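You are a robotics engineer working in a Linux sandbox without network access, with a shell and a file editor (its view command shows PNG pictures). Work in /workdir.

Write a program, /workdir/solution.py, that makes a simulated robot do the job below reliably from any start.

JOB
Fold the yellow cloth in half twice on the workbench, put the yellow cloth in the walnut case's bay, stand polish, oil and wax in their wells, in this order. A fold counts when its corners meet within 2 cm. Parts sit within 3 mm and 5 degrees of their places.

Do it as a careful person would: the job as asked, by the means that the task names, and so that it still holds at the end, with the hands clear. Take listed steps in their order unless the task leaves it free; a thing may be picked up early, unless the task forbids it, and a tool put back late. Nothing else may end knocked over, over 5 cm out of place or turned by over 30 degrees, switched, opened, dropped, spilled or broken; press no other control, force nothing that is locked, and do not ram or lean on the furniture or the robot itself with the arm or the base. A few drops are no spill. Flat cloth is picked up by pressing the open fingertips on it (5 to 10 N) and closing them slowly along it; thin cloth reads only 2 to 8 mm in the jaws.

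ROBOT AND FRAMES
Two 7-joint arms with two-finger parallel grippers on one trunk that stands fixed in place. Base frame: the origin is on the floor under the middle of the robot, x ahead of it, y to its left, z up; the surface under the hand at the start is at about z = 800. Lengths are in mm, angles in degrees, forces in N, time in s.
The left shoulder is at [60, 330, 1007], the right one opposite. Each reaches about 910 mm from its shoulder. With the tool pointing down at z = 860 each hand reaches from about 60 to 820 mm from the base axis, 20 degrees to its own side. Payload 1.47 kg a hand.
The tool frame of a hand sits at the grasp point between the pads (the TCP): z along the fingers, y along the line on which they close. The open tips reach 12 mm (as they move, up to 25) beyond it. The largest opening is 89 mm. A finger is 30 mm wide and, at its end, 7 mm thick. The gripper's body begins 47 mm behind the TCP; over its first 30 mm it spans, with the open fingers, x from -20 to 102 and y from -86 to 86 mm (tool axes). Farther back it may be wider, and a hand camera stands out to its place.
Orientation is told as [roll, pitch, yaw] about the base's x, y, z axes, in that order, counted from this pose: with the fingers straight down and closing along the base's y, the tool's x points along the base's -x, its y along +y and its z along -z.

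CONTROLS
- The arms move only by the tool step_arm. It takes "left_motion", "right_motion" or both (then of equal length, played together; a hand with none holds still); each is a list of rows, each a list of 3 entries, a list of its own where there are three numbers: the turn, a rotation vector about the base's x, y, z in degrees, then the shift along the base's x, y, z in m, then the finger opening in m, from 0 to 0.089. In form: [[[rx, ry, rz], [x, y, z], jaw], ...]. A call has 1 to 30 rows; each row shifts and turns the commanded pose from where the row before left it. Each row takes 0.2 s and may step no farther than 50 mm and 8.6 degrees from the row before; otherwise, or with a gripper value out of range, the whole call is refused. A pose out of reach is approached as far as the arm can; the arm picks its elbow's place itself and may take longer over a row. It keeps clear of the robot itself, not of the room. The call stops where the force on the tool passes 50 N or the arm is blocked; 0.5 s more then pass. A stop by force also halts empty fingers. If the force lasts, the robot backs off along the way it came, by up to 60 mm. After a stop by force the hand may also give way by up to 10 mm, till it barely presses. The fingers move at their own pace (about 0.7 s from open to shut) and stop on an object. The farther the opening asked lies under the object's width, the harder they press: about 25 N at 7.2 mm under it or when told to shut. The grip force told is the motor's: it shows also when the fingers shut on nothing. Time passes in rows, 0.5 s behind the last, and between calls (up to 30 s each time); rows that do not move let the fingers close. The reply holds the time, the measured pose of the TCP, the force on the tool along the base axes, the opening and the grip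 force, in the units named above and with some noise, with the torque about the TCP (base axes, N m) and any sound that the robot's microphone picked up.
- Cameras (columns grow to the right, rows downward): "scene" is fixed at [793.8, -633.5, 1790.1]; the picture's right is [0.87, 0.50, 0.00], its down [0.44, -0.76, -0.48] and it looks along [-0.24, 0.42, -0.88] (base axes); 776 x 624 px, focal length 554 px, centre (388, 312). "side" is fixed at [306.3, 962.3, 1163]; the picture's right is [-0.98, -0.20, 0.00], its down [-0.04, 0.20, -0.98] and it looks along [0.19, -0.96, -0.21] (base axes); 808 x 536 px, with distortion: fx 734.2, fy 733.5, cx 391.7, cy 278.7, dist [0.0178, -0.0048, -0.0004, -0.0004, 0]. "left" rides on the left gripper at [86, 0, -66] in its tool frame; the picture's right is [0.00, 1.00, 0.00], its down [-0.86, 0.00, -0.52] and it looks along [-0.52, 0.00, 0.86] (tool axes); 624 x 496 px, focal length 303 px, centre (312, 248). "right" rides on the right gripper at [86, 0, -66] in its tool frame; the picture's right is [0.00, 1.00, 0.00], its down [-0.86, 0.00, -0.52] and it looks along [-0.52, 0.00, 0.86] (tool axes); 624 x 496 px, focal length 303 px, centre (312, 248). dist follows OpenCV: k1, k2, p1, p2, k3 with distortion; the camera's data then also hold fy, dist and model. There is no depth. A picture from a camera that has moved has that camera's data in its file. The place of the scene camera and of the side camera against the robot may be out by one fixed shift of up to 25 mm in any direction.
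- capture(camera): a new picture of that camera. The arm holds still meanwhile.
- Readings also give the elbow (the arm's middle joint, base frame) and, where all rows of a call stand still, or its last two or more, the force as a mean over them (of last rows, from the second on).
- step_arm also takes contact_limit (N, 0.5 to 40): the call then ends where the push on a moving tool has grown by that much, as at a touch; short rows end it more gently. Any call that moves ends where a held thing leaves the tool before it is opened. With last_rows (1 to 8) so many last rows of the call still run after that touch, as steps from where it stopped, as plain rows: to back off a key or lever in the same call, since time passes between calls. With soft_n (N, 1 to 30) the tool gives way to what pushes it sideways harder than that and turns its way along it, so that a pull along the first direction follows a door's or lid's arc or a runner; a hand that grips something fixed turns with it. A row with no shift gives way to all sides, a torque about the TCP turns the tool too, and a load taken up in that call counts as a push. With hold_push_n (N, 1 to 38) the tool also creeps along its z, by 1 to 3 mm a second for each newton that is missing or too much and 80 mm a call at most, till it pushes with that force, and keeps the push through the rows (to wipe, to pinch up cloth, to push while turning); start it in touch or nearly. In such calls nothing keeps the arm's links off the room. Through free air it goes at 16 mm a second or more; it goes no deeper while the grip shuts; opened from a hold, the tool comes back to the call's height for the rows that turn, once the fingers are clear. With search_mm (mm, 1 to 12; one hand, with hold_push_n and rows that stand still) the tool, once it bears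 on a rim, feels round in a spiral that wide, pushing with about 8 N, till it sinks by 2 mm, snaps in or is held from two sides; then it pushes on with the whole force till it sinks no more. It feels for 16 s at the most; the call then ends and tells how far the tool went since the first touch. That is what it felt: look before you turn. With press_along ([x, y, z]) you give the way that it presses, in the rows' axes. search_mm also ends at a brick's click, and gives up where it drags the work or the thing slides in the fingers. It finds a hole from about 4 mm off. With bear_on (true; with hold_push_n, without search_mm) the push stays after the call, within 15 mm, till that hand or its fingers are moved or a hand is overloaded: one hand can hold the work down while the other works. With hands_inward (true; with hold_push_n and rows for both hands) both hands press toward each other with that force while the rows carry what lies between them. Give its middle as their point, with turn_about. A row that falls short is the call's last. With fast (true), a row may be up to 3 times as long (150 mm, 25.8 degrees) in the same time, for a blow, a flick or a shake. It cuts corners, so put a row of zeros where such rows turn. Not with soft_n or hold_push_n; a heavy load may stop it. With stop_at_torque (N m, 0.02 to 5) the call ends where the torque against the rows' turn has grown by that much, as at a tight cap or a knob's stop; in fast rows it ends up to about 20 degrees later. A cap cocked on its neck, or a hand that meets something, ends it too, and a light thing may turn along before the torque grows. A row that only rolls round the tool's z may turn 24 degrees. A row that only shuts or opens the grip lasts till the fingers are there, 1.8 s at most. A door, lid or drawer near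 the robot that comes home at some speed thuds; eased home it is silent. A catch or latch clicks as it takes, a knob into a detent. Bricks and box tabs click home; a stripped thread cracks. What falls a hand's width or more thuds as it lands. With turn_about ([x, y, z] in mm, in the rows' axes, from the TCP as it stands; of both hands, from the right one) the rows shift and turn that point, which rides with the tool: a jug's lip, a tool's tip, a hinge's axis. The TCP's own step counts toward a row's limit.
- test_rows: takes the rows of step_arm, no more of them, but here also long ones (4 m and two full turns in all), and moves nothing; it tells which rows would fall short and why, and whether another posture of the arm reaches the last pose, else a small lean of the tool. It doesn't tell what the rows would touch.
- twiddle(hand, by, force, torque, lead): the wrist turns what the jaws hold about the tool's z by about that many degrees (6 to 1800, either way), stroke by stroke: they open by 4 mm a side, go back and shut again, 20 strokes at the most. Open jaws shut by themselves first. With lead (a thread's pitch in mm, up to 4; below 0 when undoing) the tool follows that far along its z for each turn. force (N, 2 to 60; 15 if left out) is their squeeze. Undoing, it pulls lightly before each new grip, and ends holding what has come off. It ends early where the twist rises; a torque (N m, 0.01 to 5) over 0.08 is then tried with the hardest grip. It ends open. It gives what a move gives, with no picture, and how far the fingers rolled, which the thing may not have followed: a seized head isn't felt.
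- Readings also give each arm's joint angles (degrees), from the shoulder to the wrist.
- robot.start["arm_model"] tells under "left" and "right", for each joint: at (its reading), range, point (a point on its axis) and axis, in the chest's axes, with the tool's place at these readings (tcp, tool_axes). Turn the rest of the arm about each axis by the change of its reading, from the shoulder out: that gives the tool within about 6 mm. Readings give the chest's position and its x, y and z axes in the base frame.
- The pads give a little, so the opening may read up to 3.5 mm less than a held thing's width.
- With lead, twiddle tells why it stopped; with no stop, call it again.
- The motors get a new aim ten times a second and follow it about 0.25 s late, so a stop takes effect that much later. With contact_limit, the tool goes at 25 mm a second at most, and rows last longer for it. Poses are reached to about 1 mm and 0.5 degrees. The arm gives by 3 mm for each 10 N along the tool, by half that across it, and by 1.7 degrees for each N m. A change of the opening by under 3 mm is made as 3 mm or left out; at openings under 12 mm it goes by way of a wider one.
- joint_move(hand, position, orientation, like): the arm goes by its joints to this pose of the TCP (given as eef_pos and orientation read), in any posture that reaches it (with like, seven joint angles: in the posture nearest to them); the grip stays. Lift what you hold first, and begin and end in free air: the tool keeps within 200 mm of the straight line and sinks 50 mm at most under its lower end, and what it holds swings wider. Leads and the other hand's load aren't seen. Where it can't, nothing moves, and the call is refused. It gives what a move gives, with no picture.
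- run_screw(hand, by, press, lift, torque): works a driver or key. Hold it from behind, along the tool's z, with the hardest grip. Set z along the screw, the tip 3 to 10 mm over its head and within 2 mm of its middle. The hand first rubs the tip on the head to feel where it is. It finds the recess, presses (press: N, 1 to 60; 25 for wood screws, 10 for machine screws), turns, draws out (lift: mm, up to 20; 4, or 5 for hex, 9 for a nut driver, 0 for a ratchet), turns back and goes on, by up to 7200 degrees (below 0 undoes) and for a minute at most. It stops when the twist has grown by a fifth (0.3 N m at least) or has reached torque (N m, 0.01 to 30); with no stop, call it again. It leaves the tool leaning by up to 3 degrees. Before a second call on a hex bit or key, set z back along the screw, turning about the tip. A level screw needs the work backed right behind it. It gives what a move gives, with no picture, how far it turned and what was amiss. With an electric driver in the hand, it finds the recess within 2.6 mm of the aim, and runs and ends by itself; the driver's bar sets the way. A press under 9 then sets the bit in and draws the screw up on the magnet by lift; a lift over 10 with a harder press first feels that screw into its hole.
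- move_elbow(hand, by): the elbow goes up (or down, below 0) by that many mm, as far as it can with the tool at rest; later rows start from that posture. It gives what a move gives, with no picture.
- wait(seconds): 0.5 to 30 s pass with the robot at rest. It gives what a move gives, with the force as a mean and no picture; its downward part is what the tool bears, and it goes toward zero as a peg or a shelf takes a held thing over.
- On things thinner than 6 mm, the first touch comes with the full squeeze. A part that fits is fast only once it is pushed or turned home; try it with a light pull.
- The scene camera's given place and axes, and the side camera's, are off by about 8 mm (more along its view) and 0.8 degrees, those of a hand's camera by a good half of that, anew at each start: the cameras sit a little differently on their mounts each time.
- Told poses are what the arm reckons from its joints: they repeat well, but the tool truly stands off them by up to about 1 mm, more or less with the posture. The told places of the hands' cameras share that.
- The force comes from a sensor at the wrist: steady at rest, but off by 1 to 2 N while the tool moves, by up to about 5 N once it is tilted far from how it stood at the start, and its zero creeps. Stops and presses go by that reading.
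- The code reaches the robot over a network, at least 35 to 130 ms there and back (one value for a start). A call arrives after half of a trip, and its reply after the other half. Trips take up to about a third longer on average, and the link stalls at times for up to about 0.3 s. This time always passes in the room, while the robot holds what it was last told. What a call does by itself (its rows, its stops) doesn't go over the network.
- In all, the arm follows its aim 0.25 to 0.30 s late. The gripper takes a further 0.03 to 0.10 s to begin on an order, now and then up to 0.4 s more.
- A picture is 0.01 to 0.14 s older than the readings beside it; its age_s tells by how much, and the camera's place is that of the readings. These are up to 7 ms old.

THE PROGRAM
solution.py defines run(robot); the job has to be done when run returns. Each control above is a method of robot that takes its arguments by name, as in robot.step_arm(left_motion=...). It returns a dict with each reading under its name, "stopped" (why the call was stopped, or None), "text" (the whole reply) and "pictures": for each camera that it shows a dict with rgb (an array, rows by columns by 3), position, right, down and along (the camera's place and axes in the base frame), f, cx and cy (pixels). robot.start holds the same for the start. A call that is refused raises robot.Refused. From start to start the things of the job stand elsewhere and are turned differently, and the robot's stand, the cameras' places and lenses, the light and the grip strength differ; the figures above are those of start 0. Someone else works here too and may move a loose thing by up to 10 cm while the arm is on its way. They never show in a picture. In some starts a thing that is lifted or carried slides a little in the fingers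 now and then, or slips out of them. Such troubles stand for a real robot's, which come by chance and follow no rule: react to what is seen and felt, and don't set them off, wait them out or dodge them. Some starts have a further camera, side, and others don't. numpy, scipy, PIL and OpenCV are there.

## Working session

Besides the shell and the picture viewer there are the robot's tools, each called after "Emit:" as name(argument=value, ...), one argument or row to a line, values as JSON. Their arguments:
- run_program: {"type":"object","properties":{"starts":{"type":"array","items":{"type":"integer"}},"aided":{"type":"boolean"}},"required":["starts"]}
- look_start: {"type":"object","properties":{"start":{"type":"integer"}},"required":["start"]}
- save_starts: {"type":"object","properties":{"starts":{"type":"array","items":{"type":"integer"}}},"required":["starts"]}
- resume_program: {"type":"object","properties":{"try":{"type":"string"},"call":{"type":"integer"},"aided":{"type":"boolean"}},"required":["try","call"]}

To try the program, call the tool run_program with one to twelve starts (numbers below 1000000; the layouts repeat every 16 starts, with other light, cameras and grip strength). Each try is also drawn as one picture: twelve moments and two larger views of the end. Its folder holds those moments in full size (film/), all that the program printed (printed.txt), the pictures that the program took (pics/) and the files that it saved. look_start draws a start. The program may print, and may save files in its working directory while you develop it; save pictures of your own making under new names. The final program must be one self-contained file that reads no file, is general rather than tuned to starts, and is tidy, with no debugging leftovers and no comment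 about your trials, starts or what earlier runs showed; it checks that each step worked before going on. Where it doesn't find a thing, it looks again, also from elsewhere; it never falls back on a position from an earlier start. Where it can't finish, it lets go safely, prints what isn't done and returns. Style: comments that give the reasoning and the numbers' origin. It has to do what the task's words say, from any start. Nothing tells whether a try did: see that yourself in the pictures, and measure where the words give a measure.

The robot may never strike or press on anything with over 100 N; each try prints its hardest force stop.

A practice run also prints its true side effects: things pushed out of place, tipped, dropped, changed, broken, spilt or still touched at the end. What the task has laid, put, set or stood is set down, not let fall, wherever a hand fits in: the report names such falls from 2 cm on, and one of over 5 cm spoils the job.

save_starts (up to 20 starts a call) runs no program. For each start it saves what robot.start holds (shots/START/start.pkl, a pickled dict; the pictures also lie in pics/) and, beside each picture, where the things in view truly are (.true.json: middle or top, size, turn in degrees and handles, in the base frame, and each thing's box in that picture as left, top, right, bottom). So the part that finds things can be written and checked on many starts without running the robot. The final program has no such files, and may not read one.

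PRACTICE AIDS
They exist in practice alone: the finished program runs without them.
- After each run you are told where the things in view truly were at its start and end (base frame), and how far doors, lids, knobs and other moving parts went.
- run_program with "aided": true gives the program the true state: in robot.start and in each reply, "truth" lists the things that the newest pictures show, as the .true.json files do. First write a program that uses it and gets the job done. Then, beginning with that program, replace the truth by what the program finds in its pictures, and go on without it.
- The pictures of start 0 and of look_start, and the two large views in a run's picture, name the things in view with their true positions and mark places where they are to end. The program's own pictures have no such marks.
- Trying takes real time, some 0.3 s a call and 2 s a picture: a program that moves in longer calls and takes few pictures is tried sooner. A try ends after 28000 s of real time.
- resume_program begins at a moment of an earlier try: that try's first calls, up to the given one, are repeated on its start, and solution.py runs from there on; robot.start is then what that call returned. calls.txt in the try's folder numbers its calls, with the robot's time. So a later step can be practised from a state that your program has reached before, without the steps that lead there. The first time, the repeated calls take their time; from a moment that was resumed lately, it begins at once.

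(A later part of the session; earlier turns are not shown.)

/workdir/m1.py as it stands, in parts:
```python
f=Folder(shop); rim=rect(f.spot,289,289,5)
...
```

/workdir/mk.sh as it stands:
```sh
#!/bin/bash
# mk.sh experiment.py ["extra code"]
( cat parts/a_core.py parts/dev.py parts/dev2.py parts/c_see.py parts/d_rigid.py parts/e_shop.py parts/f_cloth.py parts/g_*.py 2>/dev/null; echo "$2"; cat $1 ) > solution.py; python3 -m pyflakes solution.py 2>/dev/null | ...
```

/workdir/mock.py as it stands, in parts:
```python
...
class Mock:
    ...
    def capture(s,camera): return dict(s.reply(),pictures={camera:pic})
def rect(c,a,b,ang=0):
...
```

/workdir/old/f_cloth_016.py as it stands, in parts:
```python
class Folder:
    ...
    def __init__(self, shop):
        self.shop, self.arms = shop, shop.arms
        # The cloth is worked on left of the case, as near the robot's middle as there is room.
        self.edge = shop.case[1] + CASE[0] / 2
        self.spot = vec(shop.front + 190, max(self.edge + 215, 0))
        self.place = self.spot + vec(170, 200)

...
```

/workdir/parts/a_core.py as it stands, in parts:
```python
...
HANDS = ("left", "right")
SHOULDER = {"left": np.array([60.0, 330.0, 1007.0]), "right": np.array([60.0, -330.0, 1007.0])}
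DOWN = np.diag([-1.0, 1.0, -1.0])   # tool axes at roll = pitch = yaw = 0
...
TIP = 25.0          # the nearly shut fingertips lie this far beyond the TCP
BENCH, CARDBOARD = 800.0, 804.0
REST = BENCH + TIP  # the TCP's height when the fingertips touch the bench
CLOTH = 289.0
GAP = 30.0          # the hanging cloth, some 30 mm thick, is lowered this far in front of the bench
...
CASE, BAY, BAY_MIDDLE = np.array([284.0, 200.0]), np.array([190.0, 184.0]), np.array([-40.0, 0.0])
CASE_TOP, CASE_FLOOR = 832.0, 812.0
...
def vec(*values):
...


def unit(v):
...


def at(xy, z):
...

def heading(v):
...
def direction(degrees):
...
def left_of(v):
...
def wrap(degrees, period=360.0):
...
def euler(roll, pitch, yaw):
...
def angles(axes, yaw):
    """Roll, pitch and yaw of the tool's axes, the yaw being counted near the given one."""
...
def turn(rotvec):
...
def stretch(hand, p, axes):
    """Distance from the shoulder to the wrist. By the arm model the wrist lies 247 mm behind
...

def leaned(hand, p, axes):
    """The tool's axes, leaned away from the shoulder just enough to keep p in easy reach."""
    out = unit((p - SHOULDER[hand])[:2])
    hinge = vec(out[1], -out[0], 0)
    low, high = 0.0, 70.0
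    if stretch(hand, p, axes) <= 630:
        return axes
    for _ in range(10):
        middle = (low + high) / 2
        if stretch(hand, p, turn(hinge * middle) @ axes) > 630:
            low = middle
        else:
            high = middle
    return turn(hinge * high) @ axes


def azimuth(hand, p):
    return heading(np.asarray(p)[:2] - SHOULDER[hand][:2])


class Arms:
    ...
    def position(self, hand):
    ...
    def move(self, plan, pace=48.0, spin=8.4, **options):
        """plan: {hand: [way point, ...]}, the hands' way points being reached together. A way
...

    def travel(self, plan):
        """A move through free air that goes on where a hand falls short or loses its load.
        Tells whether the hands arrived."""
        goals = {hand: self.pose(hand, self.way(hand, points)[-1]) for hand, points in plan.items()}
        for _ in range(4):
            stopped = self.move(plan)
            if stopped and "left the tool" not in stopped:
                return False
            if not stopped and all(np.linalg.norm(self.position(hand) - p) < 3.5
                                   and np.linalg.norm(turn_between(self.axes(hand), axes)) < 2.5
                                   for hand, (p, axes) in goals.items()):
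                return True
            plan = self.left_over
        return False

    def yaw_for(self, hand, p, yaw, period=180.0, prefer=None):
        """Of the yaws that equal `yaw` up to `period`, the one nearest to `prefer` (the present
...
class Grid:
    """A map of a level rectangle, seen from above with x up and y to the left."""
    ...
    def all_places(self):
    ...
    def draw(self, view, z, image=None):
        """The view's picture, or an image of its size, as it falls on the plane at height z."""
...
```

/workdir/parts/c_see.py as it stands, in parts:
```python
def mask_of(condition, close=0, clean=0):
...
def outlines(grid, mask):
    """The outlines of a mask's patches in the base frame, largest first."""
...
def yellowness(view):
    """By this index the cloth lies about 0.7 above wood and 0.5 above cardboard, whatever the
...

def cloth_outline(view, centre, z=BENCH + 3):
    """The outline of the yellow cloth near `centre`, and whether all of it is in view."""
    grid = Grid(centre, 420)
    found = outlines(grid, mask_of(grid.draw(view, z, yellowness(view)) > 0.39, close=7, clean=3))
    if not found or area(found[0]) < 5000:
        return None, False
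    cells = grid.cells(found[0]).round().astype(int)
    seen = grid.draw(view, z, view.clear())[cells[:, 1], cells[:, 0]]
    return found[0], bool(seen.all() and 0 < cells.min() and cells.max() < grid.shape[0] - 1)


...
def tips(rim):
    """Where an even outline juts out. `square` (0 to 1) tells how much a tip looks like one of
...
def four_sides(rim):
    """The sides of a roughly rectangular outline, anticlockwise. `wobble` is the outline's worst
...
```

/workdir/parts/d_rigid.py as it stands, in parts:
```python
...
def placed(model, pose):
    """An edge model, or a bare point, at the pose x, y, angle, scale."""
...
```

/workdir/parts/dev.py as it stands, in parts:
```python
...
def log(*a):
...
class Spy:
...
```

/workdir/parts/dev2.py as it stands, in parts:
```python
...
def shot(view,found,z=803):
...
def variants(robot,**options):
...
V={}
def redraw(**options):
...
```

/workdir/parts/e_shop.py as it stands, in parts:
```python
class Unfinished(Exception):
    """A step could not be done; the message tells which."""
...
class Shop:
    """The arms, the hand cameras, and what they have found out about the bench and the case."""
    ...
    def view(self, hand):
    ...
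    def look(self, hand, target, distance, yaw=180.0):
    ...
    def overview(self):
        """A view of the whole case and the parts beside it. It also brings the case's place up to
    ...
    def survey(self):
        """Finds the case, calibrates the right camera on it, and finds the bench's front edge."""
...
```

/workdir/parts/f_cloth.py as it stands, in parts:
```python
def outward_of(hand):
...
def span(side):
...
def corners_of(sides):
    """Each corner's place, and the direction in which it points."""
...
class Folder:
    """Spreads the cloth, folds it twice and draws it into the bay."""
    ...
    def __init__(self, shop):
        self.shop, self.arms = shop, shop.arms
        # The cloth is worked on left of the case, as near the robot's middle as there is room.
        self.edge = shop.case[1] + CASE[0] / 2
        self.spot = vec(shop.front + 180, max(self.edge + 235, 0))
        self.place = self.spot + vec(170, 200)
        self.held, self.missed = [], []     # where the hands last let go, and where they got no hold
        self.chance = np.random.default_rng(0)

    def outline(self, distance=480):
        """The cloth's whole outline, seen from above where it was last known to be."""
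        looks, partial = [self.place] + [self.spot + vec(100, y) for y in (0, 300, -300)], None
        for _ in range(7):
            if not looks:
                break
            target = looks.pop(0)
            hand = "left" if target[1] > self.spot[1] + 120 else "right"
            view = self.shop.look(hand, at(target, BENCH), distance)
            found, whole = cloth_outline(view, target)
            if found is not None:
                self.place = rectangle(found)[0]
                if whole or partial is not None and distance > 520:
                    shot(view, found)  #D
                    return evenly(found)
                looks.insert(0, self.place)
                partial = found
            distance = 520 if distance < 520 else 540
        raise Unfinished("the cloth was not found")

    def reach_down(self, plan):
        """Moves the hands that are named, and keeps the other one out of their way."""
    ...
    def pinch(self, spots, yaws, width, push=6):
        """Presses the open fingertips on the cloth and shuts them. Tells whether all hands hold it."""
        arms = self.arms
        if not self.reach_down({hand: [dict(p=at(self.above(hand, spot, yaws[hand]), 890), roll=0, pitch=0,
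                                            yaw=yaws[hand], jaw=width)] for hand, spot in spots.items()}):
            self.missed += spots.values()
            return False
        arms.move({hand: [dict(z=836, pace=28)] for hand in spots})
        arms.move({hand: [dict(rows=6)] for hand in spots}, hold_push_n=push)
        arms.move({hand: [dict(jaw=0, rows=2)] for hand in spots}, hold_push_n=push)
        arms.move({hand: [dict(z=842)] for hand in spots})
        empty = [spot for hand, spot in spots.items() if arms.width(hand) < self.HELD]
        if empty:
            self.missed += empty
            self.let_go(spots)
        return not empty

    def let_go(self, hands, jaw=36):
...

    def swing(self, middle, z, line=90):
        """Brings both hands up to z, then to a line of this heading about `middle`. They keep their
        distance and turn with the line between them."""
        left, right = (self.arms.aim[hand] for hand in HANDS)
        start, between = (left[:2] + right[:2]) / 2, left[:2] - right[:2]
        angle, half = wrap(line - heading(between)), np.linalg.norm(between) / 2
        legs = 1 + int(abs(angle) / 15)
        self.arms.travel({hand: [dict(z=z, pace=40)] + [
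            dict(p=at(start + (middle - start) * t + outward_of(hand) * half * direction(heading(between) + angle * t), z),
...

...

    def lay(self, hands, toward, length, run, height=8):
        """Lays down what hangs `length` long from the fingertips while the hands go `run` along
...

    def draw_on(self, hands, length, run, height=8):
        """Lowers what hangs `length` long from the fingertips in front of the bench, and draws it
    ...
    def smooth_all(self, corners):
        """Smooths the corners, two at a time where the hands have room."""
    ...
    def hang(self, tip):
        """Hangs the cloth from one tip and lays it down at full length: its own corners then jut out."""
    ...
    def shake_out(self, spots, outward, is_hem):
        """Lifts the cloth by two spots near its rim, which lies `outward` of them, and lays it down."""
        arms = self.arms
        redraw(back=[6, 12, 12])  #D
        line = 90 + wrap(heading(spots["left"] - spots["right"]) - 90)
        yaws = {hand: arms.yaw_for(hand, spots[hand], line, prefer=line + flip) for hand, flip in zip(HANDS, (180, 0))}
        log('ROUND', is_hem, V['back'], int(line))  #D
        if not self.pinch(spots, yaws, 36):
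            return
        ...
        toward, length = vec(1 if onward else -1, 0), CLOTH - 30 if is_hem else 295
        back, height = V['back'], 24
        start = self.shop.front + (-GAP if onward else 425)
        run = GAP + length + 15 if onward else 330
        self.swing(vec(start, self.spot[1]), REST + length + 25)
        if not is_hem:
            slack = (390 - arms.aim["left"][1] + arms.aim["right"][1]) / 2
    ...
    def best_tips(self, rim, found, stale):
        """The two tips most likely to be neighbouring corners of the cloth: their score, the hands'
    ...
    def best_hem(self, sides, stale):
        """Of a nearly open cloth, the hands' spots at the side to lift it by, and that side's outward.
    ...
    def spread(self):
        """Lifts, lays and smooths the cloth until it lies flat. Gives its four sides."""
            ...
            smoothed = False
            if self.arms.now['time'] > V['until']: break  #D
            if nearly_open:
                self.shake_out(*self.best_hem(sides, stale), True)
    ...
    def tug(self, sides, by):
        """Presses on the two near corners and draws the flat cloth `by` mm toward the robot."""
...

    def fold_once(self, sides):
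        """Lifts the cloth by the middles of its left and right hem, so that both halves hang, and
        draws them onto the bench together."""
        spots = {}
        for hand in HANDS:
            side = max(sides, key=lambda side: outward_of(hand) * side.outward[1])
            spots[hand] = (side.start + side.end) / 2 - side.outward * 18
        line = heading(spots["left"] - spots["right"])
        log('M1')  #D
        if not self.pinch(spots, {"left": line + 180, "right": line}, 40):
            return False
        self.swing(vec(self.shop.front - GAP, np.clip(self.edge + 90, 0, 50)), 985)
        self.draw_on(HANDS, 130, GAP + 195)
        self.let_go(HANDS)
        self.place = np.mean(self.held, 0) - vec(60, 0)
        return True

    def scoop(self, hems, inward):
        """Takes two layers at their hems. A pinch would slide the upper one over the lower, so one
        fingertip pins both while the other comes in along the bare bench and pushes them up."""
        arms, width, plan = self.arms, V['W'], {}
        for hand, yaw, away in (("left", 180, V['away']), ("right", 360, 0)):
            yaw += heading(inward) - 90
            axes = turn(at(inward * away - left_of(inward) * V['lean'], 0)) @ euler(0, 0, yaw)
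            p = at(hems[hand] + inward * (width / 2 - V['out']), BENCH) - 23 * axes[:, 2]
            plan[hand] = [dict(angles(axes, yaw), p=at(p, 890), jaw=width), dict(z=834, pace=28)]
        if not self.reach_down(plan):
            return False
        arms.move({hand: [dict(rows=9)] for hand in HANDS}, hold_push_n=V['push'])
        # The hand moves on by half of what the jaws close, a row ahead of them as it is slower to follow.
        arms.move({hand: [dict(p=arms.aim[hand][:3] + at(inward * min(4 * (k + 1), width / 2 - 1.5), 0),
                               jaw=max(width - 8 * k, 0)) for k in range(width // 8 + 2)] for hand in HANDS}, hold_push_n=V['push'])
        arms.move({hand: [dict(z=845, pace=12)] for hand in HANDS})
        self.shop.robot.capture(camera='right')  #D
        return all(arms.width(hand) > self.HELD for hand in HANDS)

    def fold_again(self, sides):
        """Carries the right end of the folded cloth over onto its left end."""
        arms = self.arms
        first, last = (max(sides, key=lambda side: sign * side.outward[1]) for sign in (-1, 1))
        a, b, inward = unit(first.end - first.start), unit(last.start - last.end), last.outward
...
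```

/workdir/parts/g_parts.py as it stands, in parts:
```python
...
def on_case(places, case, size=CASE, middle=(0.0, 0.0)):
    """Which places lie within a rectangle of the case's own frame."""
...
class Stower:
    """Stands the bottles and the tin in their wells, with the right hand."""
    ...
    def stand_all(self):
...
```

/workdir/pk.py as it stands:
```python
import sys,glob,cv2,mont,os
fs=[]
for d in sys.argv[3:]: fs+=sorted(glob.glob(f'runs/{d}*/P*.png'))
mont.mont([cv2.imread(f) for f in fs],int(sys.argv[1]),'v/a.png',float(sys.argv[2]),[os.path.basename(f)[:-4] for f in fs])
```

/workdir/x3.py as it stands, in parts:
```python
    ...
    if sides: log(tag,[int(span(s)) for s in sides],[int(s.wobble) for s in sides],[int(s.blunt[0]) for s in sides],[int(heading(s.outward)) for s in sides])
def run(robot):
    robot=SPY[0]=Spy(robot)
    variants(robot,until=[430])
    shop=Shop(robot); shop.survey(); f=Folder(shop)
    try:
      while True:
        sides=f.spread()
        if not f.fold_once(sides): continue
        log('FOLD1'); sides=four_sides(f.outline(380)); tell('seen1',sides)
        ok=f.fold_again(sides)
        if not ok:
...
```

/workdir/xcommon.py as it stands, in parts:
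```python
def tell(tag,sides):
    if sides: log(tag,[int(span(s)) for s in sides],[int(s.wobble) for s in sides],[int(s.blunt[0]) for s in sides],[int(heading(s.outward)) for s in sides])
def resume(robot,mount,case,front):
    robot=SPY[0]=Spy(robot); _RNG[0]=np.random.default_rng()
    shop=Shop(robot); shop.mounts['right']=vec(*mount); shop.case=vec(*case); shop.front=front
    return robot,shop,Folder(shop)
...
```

Emit:
resume_program(
  try="020_start138",
  call=107,
)

```text
start 138: the program ran to its end; ended at 256 s after 6 calls; force stops 0; side effects: ck cloth is still touched; picture: runs/029_start138/film.png
truly, at the start (base frame, mm): yellow cloth middle [561.0, 267.0, 823.0], its own corners [[610.0, 275.0, 801.0], [569.0, 387.0, 801.0], [623.0, 303.0, 808.0], [513.0, 222.0, 801.0]], 22% lying open; workbench top [460.0, -30.0, 802.0], turned -90.0 degrees; walnut case's bay top [572.0, -240.0, 812.0], turned -90.0 degrees; walnut case middle [572.0, -280.0, 818.0], turned -90.0 degrees; guitar polish bottle middle [645.0, -475.0, 854.0], turned -87.0 degrees; fretboard oil bottle middle [570.0, -475.0, 846.0], turned -84.0 degrees; fret wax tin middle [495.0, -475.0, 822.0], turned -90.0 degrees; long hex key middle [721.0, -466.0, 814.0], turned -12.0 degrees; steel threaded insert middle [720.0, -330.0, 810.0], turned -70.0 degrees; cardboard sheet middle [634.0, -200.0, 802.0], turned -90.0 degrees; brass threaded insert middle [750.0, -245.0, 810.0], turned -70.0 degrees; drill chuck middle [650.0, -800.0, 1132.0], turned to -0.2 degrees (shut 0.0, open 360.0); plywood board middle [628.0, -801.0, 977.0], turned -90.0 degrees
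truly, at the end (base frame, mm): yellow cloth middle [168.0, 96.0, 883.0], its own corners [[177.0, -51.0, 986.0], [189.0, -48.0, 745.0], [176.0, 245.0, 745.0], [176.0, 237.0, 983.0]], 11% lying open; workbench top [460.0, -30.0, 802.0], turned -90.0 degrees; walnut case's bay top [573.0, -240.0, 812.0], turned -90.0 degrees; walnut case middle [573.0, -280.0, 818.0], turned -90.0 degrees; guitar polish bottle middle [645.0, -475.0, 854.0], turned -87.0 degrees; fretboard oil bottle middle [570.0, -475.0, 846.0], turned -84.0 degrees; fret wax tin middle [495.0, -474.0, 822.0], turned -90.0 degrees; vise jaw middle [208.0, 580.0, 858.0], slid to 80.0 (shut 0.0, open 90.0); left bench drawer middle [422.0, 200.0, 678.0], slid to 0.0 (shut 0.0, open 340.0)
truly, parts that move: drill chuck turns from 0 (shut) to 360 (open) degrees: -0.2 at the start, -0.2 to -0.2 on the way, -0.2 at the end; vise jaw slides from 0 (shut) to 90 (open) mm: 80 at the start, 80 to 80 on the way, 80 at the end; left bench drawer slides from 0 (shut) to 340 (open) mm: 0 at the start, 0 to 0 on the way, 0 at the end
```

```bash
cd /workdir && rm v/a.png; cut -c1-300 runs/029*/log.txt; python3 pk.py 4 0.6 029
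```

```text
J [('left', [-52.0, 78.1, 158.0, 132.4, -25.4, 121.8, 19.3], [246.0, 535.9, 1114.9]), ('right', [26.0, -35.1, 30.3, 119.9, 16.8, 91.3, 141.9], [-69.9, -364.0, 1272.8])]
#1 cap scene
#2 t=254.1(4s) l[169.0, 212.9, 1019.7] [0, 0, 90] F[0.0, -0.4, 0.2] w2.0 g24| r[170.0, -22.4, 1020.8] [0, 0, 90] F[-0.3, 0.1, 0.2] w2.0 g24| 
J [('left', [-55.3, 90.6, 152.3, 149.4, -31.4, 117.1, 19.7], [247.1, 557.1, 1049.8]), ('right', [28.1, -36.9, 32.9, 135.0, 19.4, 77.8, 141.2], [-77.0, -371.1, 1268.1])]
#3 cap scene
#4 cap side
#5 t=256.1(5s) l[169.1, 213.4, 1020.2] [0, 0, 90] F[-0.2, -0.4, 0.0] w2.0 g24| 
J [('left', [-109.9, 70.3, 168.0, 153.6, -11.1, 96.2, -24.8], [-17.8, 576.9, 1154.0]), ('right', [28.1, -36.8, 32.9, 135.0, 19.4, 77.8, 141.2], [-77.0, -371.1, 1268.1])]
#6 cap scene
```

View /workdir/v/a.png

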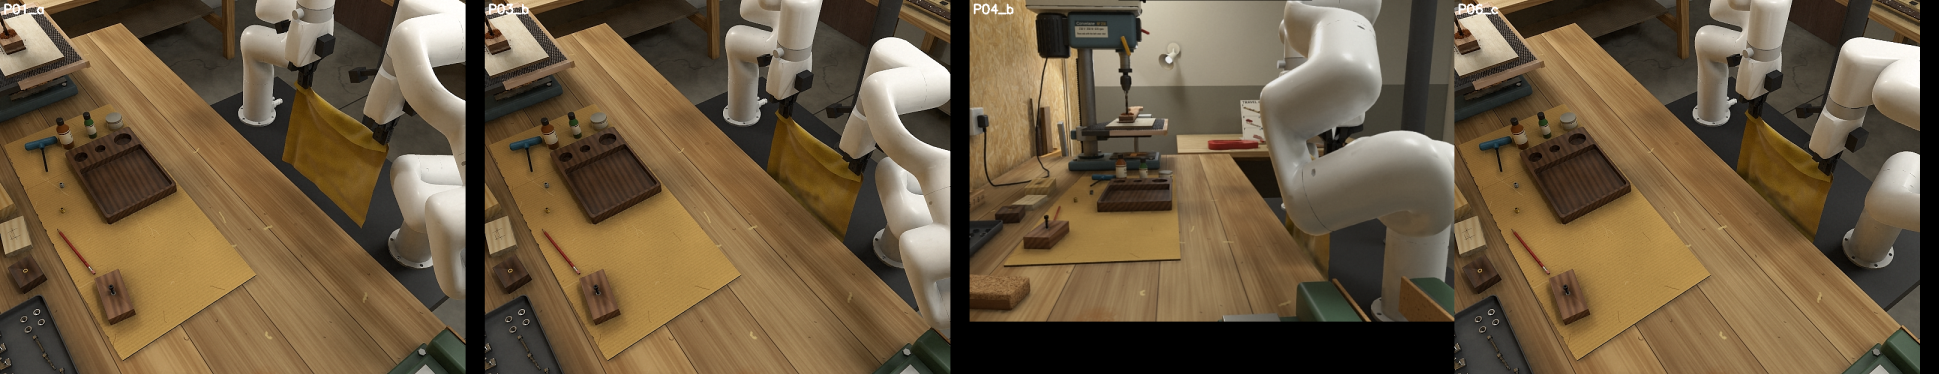

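```bash
cd /workdir && python3 - <<'E'
def sub(path,old,new,count=1):
    s=open(path).read(); assert old in s,(path,old); open(path,'w').write(s.replace(old,new,count))
A='parts/a_core.py'; F='parts/f_cloth.py'; C='parts/c_see.py'
s=open(A).read(); a=s.index('def leaned('); b=s.index('def azimuth(')
open(A,'w').write(s[:a]+'''def leaned(hand, p, axes):
    """The tool's axes, leaned just enough to keep the wrist in easy reach: no farther than 630 mm
    from the shoulder, and no nearer than 165, as the elbow is fully bent at about 150."""
    out = unit((p - SHOULDER[hand])[:2])
    wanted = np.clip(stretch(hand, p, axes), 165, 630)
    sense = np.sign(stretch(hand, p, axes) - wanted)
    hinge = vec(out[1], -out[0], 0) * sense
    low, high = 0.0, 70.0
    for _ in range(10 if sense else 0):
        middle = (low + high) / 2
        if sense * (stretch(hand, p, turn(hinge * middle) @ axes) - wanted) > 0:
            low = middle
        else:
            high = middle
    return turn(hinge * high) @ axes


'''+s[b:])
sub(A,'''    def travel(self, plan):
        """A move through free air that goes on where a hand falls short or loses its load.
        Tells whether the hands arrived."""
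''','''    def raise_elbows(self):
        """An elbow creeps out sideways as its hand circles near the shoulder, and would sink onto
        things on the bench. Upright it stands about 290 mm above the shoulder."""
        for hand in HANDS:
            elbow = vec(*self.now[hand + "_elbow"]) - SHOULDER[hand]
            if elbow[2] < 215 and abs(elbow[:2] @ direction(azimuth(hand, self.position(hand)) + 90)) > 140:
                log('ELBOW', hand, elbow)  #D
                self.now = self.robot.move_elbow(hand=hand, by=float(min(290 - elbow[2], 150)))
                log('ELBOW now', vec(*self.now[hand + "_elbow"]) - SHOULDER[hand])  #D

    def travel(self, plan, laden=False):
        """A move through free air that goes on where a hand falls short or, unless it is to
        arrive `laden`, loses its load. Tells whether the hands arrived."""
        self.raise_elbows()
''')
sub(A,'''if stopped and "left the tool" not in stopped:''','''if stopped and (laden or "left the tool" not in stopped):''')
sub(C,'''def cloth_outline(view, centre, z=BENCH + 3):
    """The outline of the yellow cloth near `centre`, and whether all of it is in view."""
    grid = Grid(centre, 420)
    found = outlines(grid, mask_of(grid.draw(view, z, yellowness(view)) > 0.39, close=7, clean=3))
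''','''def cloth_outline(view, centre, z, front):
    """The outline of the yellow cloth near `centre`, as far as it lies behind the bench's front
    edge, and whether all of it is in view."""
    grid = Grid(centre, 420)
    yellow = (grid.draw(view, z, yellowness(view)) > 0.39) & (grid.all_places()[..., 0] > front)
    found = outlines(grid, mask_of(yellow, close=7, clean=3))
''')
sub(F,'max(self.edge + 235, 0))','max(self.edge + 215, 0))')
sub(F,'''    def outline(self, distance=480):''','''    def outline(self, distance=480, z=BENCH + 3):''')
sub(F,'''            view = self.shop.look(hand, at(target, BENCH), distance)
            found, whole = cloth_outline(view, target)''','''            self.view = self.shop.look(hand, at(target, z), distance)
            found, whole = cloth_outline(self.view, target, z, self.shop.front)''')
sub(F,'shot(view, found)  #D','shot(self.view, found, z)  #D')
sub(F,'''        self.chance = np.random.default_rng(0)
''','''        self.view = None                    # the newest picture of the cloth
        self.chance = np.random.default_rng(0)
''')
sub(F,'''        arms.move({hand: [dict(z=836, pace=28)] for hand in spots})
        arms.move({hand: [dict(rows=6)] for hand in spots}, hold_push_n=push)
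        arms.move({hand: [dict(jaw=0, rows=2)] for hand in spots}, hold_push_n=push)
        arms.move({hand: [dict(z=842)] for hand in spots})
''','''        # Over the case the height is not known, so there the hands feel their way down.
        feel = any(on_case(spot, self.shop.case, CASE + width + 40) for spot in spots.values())
        arms.move({hand: [dict(z=836, pace=5 if feel else 28)] for hand in spots}, **(dict(contact_limit=5) if feel else {}))
        arms.move({hand: [dict(rows=6)] for hand in spots}, hold_push_n=push)
        arms.move({hand: [dict(jaw=0, rows=2)] for hand in spots}, hold_push_n=push)
        arms.move({hand: [dict(z=arms.position(hand)[2] + 16)] for hand in spots})
''')
s=open(F).read(); a=s.index('    def swing('); b=s.index('    def lay(')
open(F,'w').write(s[:a]+'''    def take_back(self, hands):
        """After a mishap on the way, lowers the cloth onto the bench wherever it is held."""
        log('TAKEBACK')  #D
        for z in (1180, None, REST + 24):
            self.arms.travel({hand: [dict(z=z, pace=35) if z else dict(p=vec(self.spot[0], *self.arms.aim[hand][1:3]))]
                              for hand in hands})
        self.place = self.spot

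    def swing(self, middle, z):
        """Brings both hands up to z, then side by side about `middle`. They keep their distance and
        turn with the line between them. Tells whether both arrive with the cloth; if not, it is put down."""
        left, right = (self.arms.aim[hand] for hand in HANDS)
        start, between = (left[:2] + right[:2]) / 2, left[:2] - right[:2]
        angle, half = wrap(90 - heading(between)), np.linalg.norm(between) / 2
        legs = 1 + int(abs(angle) / 15)
        arrived = self.arms.travel({hand: [dict(z=z, pace=40)] + [
            dict(p=at(start + (middle - start) * t + outward_of(hand) * half * direction(heading(between) + angle * t), z),
                 yaw=self.arms.aim[hand][5] + angle * t, pace=40) for t in np.arange(1, legs + 1) / legs]
            for hand in HANDS}, laden=True)
        if arrived and min(map(self.arms.width, HANDS)) > self.HELD:
            return True
        self.take_back(HANDS)
        self.let_go(HANDS)
        return False

    def sweep(self, hands, toward, way):
        """Takes the hands through (distance along `toward`, height of the fingertips) pairs."""
        arms = self.arms
        arrived = arms.travel({hand: [dict(rows=2)] + [dict(p=at(arms.aim[hand][:2] + toward * s, REST + h), pace=28)
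                                                       for s, h in way] for hand in hands})
        if not arrived and max(arms.position(hand)[2] for hand in hands) > REST + 40:
            self.take_back(hands)
        self.held, self.missed = [arms.aim[hand][:2].copy() for hand in hands], []

'''+s[b:])
sub(F,'''        redraw(back=[6, 12, 12])  #D
''','')
sub(F,"log('ROUND', is_hem, V['back'], int(line))","log('ROUND', is_hem, int(line))")
sub(F,"back, height = V['back'], 24","back, height = 12, 24")
sub(F,'''        self.swing(vec(start, self.spot[1]), REST + length + 25)
''','''        if not self.swing(vec(start, self.spot[1]), REST + length + 25):
            return
''')
sub(F,'''            if self.arms.now['time'] > V['until']: break  #D
''','''            if self.arms.now['time'] > V['until']: break  #D
''')
s=open(F).read(); a=s.index('    def fold_once(')
open(F,'w').write(s[:a]+'''    def fold_once(self, sides):
        """Lifts the cloth by the middles of its left and right hem, so that both halves hang, and
        draws them onto the bench together. Tells whether that went as planned."""
        spots = {}
        for hand in HANDS:
            side = max(sides, key=lambda side: outward_of(hand) * side.outward[1])
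            spots[hand] = (side.start + side.end) / 2 - side.outward * 18
        line = heading(spots["left"] - spots["right"])
        log('M1')  #D
        if not (self.pinch(spots, {"left": line + 180, "right": line}, 40)
                and self.swing(vec(self.shop.front - GAP, np.clip(self.edge + 90, 0, 40)), 985)):
            return False
        self.draw_on(HANDS, 130, GAP + 195)
        self.let_go(HANDS)
        self.place = np.mean(self.held, 0) - vec(60, 0)
        log('FOLD1')  #D
        return True

    def folded(self, times, z=BENCH + 5):
        """The cloth's sides if it lies neatly with so many folds, else None."""
        sides = four_sides(self.outline(400 if times == 1 else 320, z))
        tell('seen%d' % times, sides)  #D
        if not sides:
            return None
        first = max(range(4), key=lambda k: sides[k].outward[0])
        sides = sides[first:] + sides[:first]
        misses = [span(side) - size for side, size in zip(sides, (CLOTH / times, CLOTH / 2) * 2)]
        if max(np.abs(misses)) > 17 or max(side.wobble for side in sides) > 10 or max(sides[2].blunt) > 11:
            log('REJECT')  #D
            return None
        return sides

    def scoop(self, hems, inward):
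        """Takes two layers at their hems. A pinch would slide the upper one over the lower, so one
        fingertip pins both while the other comes in along the bare bench and pushes them up."""
        arms, width, plan = self.arms, V['W'], {}
        for hand, yaw, away in (("left", 180, V['away']), ("right", 360, 0)):
            yaw += heading(inward) - 90
            axes = turn(at(inward * away - left_of(inward) * V['lean'], 0)) @ euler(0, 0, yaw)
            p = at(hems[hand] + inward * (width / 2 - V['out']), BENCH) - 23 * axes[:, 2]
            plan[hand] = [dict(angles(axes, yaw), p=at(p, 890), jaw=width), dict(z=834, pace=28)]
        if not self.reach_down(plan):
            return False
        arms.move({hand: [dict(rows=9)] for hand in HANDS}, hold_push_n=V['push'])
        # The hand moves on by half of what the jaws close, a row ahead of them as it is slower to follow.
        arms.move({hand: [dict(p=arms.aim[hand][:3] + at(inward * min(4 * (k + 1), width / 2 - 1.5), 0),
                               jaw=max(width - 8 * k, 0)) for k in range(width // 8 + 2)] for hand in HANDS}, hold_push_n=V['push'])
        arms.move({hand: [dict(z=850, pace=12)] for hand in HANDS})
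        self.shop.robot.capture(camera='right')  #D
        return all(arms.width(hand) > self.HELD for hand in HANDS)

    def fold_again(self):
        """Carries the right end of the folded cloth over onto its left end. Tells whether it got that far."""
        arms = self.arms
        for _ in range(3):
            sides = self.folded(1)
            if not sides:
                return False
            last, first = sides[1], sides[3]
            a, b, inward = unit(first.end - first.start), unit(last.start - last.end), last.outward
            hems = {"left": first.end - a * 26, "right": first.start + a * 15}
            goals = {"left": last.start - b * 26, "right": last.end + b * 15}
            log('M2', V)  #D
            if self.scoop(hems, -first.outward):
                break
            self.let_go(HANDS)
        else:
            return False
        way = {hand: goals[hand] - hems[hand] - inward * 2 * (V['W'] - V['out']) for hand in HANDS}
        arms.move({hand: [dict(p=at(arms.aim[hand][:2] + way[hand] * (1 - np.cos(t)) / 2, REST + V['H'] + up + 78 * np.sin(t)), pace=20)
                          for t in np.radians([35, 60, 90, 120, 150, 180])] for hand, up in zip(HANDS, (4, 0))})
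        self.shop.robot.capture(camera='right')  #D
        arms.move({hand: [dict(p=arms.aim[hand][:3] + at(inward * 13, 0), jaw=30, rows=2),
                          dict(p=arms.aim[hand][:3] + at(inward * (V['W'] + 14), 0), pace=7), dict(z=900, pace=25)] for hand in HANDS})
        self.place = (last.start + last.end) / 2 - inward * CLOTH / 4
        log('FOLD2')  #D
        return True

    def stow(self):
        """Draws the folded cloth over the case's rim into the bay, by the corner where both folds
        meet. Tells whether it lies there, still folded; if not, it is taken out again."""
        arms = self.arms
        self.shop.overview()
        case = self.shop.case
        for _ in range(3):
            sides = self.folded(2)
            if not sides:
                return False
            corner, lead = corners_of(sides)[0]
            log('CARRY', corner)  #D
            spot = corner - lead * 28
            yaw = arms.yaw_for("right", spot, heading(lead), prefer=200)
            if self.pinch({"right": spot}, {"right": yaw}, 76):
                break
        else:
            return False
        goal = placed(BAY_MIDDLE + vec(56, 56), case)
        yaw += case[2] + 45 - heading(lead)
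        along = unit(goal - spot)
        arms.travel({"right": [dict(p=at(spot + along * 15, 872), pace=15), dict(p=at(spot + along * 120, 870), yaw=yaw, pace=18),
                               dict(p=at(goal - along * 20, 870), pace=18), dict(p=at(goal, 864), pace=10)]})
        arms.move({"right": [dict(z=CASE_FLOOR + TIP + 6, pace=5)]}, contact_limit=6)
        self.let_go(["right"], 30)
        self.place = placed(BAY_MIDDLE, case)
        self.shop.overview()
        log('STOWED')  #D
        sides = self.folded(2, CASE_FLOOR + 6)
        if sides and on_case(np.array([side.start for side in sides]), self.shop.case, BAY + 6, BAY_MIDDLE).all():
            return True
        self.take_out()
        return False

    def take_out(self):
        """Lifts the cloth off the case by its middle and lays it on the bench."""
        for _ in range(3):
            spot = self.outline(400, CASE_FLOOR).mean(0)
            if not on_case(spot, self.shop.case, CASE + 120):
                return
            log('TAKEOUT')  #D
            if self.pinch({"right": spot}, {"right": 180}, 60):
                start = vec(self.spot[0] - 40, self.spot[1] - 150)
                self.arms.travel({"right": [dict(z=1150, pace=30), dict(p=at(start, 1150))]})
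                self.lay(["right"], vec(0, 1), 250, 280)
                self.let_go(["right"])
                self.place = self.spot

    def fold_and_stow(self):
        for _ in range(7):
            if self.fold_once(self.spread()) and self.fold_again() and (self.again() or self.stow()):
                if V.pop('redo', 0): continue  #D
                return
        raise Unfinished("the cloth does not lie folded in the bay")

    def again(self):  #D
        if self.arms.now['time'] > V['again']: return False  #D
        self.folded(2); V['redo'] = 1; log('AGAIN'); return True  #D
''')
open('parts/dev2.py','a').write('''def tell(tag,sides):
    if sides:
        k=max(range(4),key=lambda k:sides[k].outward[0]); sides=sides[k:]+sides[:k]
        log(tag,[int(span(s)) for s in sides],[int(s.wobble) for s in sides],[int(s.blunt[0]) for s in sides],int(heading(sides[0].outward)))
''')
s=open('xcommon.py').read(); open('xcommon.py','w').write(s[s.index('def resume'):])
open('x3.py','w').write('''def run(robot):
    robot=SPY[0]=Spy(robot)
    variants(robot,until=[620],again=[300],W=[48],out=[8],H=[10],away=[25],lean=[4],push=[6])
    shop=Shop(robot); shop.survey(); f=Folder(shop)
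    try:
        f.fold_and_stow()
        Stower(shop).stand_all(); log('DONE')
    except Exception as e:
        import traceback; log('unfinished',traceback.format_exc())
''')
E
cat m1.py; cat mock.py | head -40
```

```text
f=Folder(shop); rim=rect(f.spot,289,289,5)
for i in range(14):
    sc,sp,out=f.best_tips(rim,tips(rim),3); f.shake_out(sp,out,False); f.held=[]
    f.shake_out(*f.best_hem(four_sides(rim),3),True); f.held=[]
f.hang(tips(rim)[0]); f.smooth_all(corners_of(four_sides(rim)))
f.tug(four_sides(rim),30); f.fold_once(four_sides(rim))
print(f.fold_again(four_sides(rect((380,0),147,289))))
f.smooth_all(corners_of(four_sides(rect((380,0),289,147)))[:2])
f.stow(four_sides(rect(f.place,147,147,45)))
import pickle,glob,os,sys,numpy as np,geo
src=open('/workdir/solution.py').read(); os.makedirs('/tmp/mock',exist_ok=True)
start=pickle.load(open(sorted(glob.glob('/workdir/shots/*/start.pkl'))[0],'rb'))
pic=geo.load_pic(sorted(glob.glob('/workdir/runs/015_start16/pics/*right.png'))[-1])
os.chdir('/tmp/mock'); exec(src)
class Mock:
    class Refused(Exception): pass
    def __init__(s):
        s.start=start; s.st={k:v for k,v in start.items() if k!='pictures'}; s.held=4.0
        s.P={h:[vec(*start[h+'_eef_pos']),euler(*start[h+'_orientation'])] for h in HANDS}
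    def reply(s): return dict(s.st,stopped=None,text='')
    def step_arm(s,**kw):
        for h in HANDS:
            R=kw.get(h+'_motion',[]); assert len(R)<=30
            for t,d,j in R:
                k=3 if kw.get('fast') else 1
                assert np.linalg.norm(t)<=8.6*k and np.linalg.norm(d)<=0.05*k and 0<=j<=0.089,(t,d,j)
                s.P[h]=[s.P[h][0]+vec(*d)*1000,turn(t)@s.P[h][1]]; s.st[h+'_gripper_width']=round(max(j*1000,s.held),1)
            s.st[h+'_eef_pos']=s.P[h][0].round(1).tolist(); s.st[h+'_orientation']=Rotation.from_matrix(s.P[h][1]@DOWN).as_euler('xyz',degrees=True).round(1).tolist()
        s.st['time']+=0.2*max(len(kw.get(h+'_motion',[])) for h in HANDS)+0.5
        return s.reply()
    def wait(s,seconds): return s.reply()
    def capture(s,camera): return dict(s.reply(),pictures={camera:pic})
def rect(c,a,b,ang=0):
    m=np.zeros((900,900),np.uint8); G=Grid(c,449.5); d=direction(ang); e=left_of(d)
    cv2.fillPoly(m,[G.cells([vec(*c)+d*a/2*i+e*b/2*j for i,j in ((1,1),(1,-1),(-1,-1),(-1,1))]).astype(np.int32)],1); return evenly(outlines(G,m)[0])
m=Mock(); robot=SPY[0]=Spy(m); variants(robot,until=[0])
shop=Shop(robot); shop.case=vec(558,-314,-92,1); shop.front=200; shop.mounts['right']=pickle.load(open('/workdir/v/calib.pkl','rb'))['runs/015_start16']
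exec(open('/workdir/'+sys.argv[1]).read())
```

```bash
cd /workdir && python3 - <<'E'
F='parts/f_cloth.py'; s=open(F).read()
a=s.index("        for z in (1180, None, REST + 24):"); b=s.index("        self.place = self.spot\n",a)
s=s[:a]+'''        aim = self.arms.aim
        shift = vec(self.spot[0] - np.mean([aim[hand][0] for hand in hands]), 0)
        self.arms.travel({hand: [dict(z=1150), dict(p=at(aim[hand][:2] + shift, 1150)), dict(z=REST + 24, pace=30)]
                          for hand in hands})
'''+s[b:]
open(F,'w').write(s)
E
cat > m1.py <<'E'
V.update(W=48,out=8,H=10,away=25,lean=4,push=6,again=0)
f=Folder(shop); rim=rect(f.spot,289,289,5)
for i in range(8):
    sc,sp,out=f.best_tips(rim,tips(rim),3); f.shake_out(sp,out,False); f.held=[]
    f.shake_out(*f.best_hem(four_sides(rim),3),True); f.held=[]
f.hang(tips(rim)[0]); f.smooth_all(corners_of(four_sides(rim)))
f.tug(four_sides(rim),30); print(f.fold_once(four_sides(rim))); f.take_back(HANDS)
f.outline=lambda *a: rect((380,0),147,289,2); print(f.fold_again())
shop.overview=lambda: None
f.outline=lambda *a: rect((380,70),147,147,2) if len(a)<2 or a[1]<810 else rect((556,-274),147,147,2); print(f.stow())
f.take_out()
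for d in (120,170,200,230,700,800):
    p=SHOULDER['left']*vec(1,1,0)+vec(d,0,825); ax=leaned('left',p,DOWN); print(d,ax[:,2].round(2),stretch('left',p,ax).round())
E
./mk.sh x3.py && python3 mock.py m1.py
```

```text
True
True
True
120 [-0.39  0.   -0.92] 165.0
170 [-0.21  0.   -0.98] 165.0
200 [-0.1   0.   -0.99] 165.0
230 [ 0.  0. -1.] 167.0
700 [ 0.  0. -1.] 627.0
800 [ 0.41  0.   -0.91] 630.0
```

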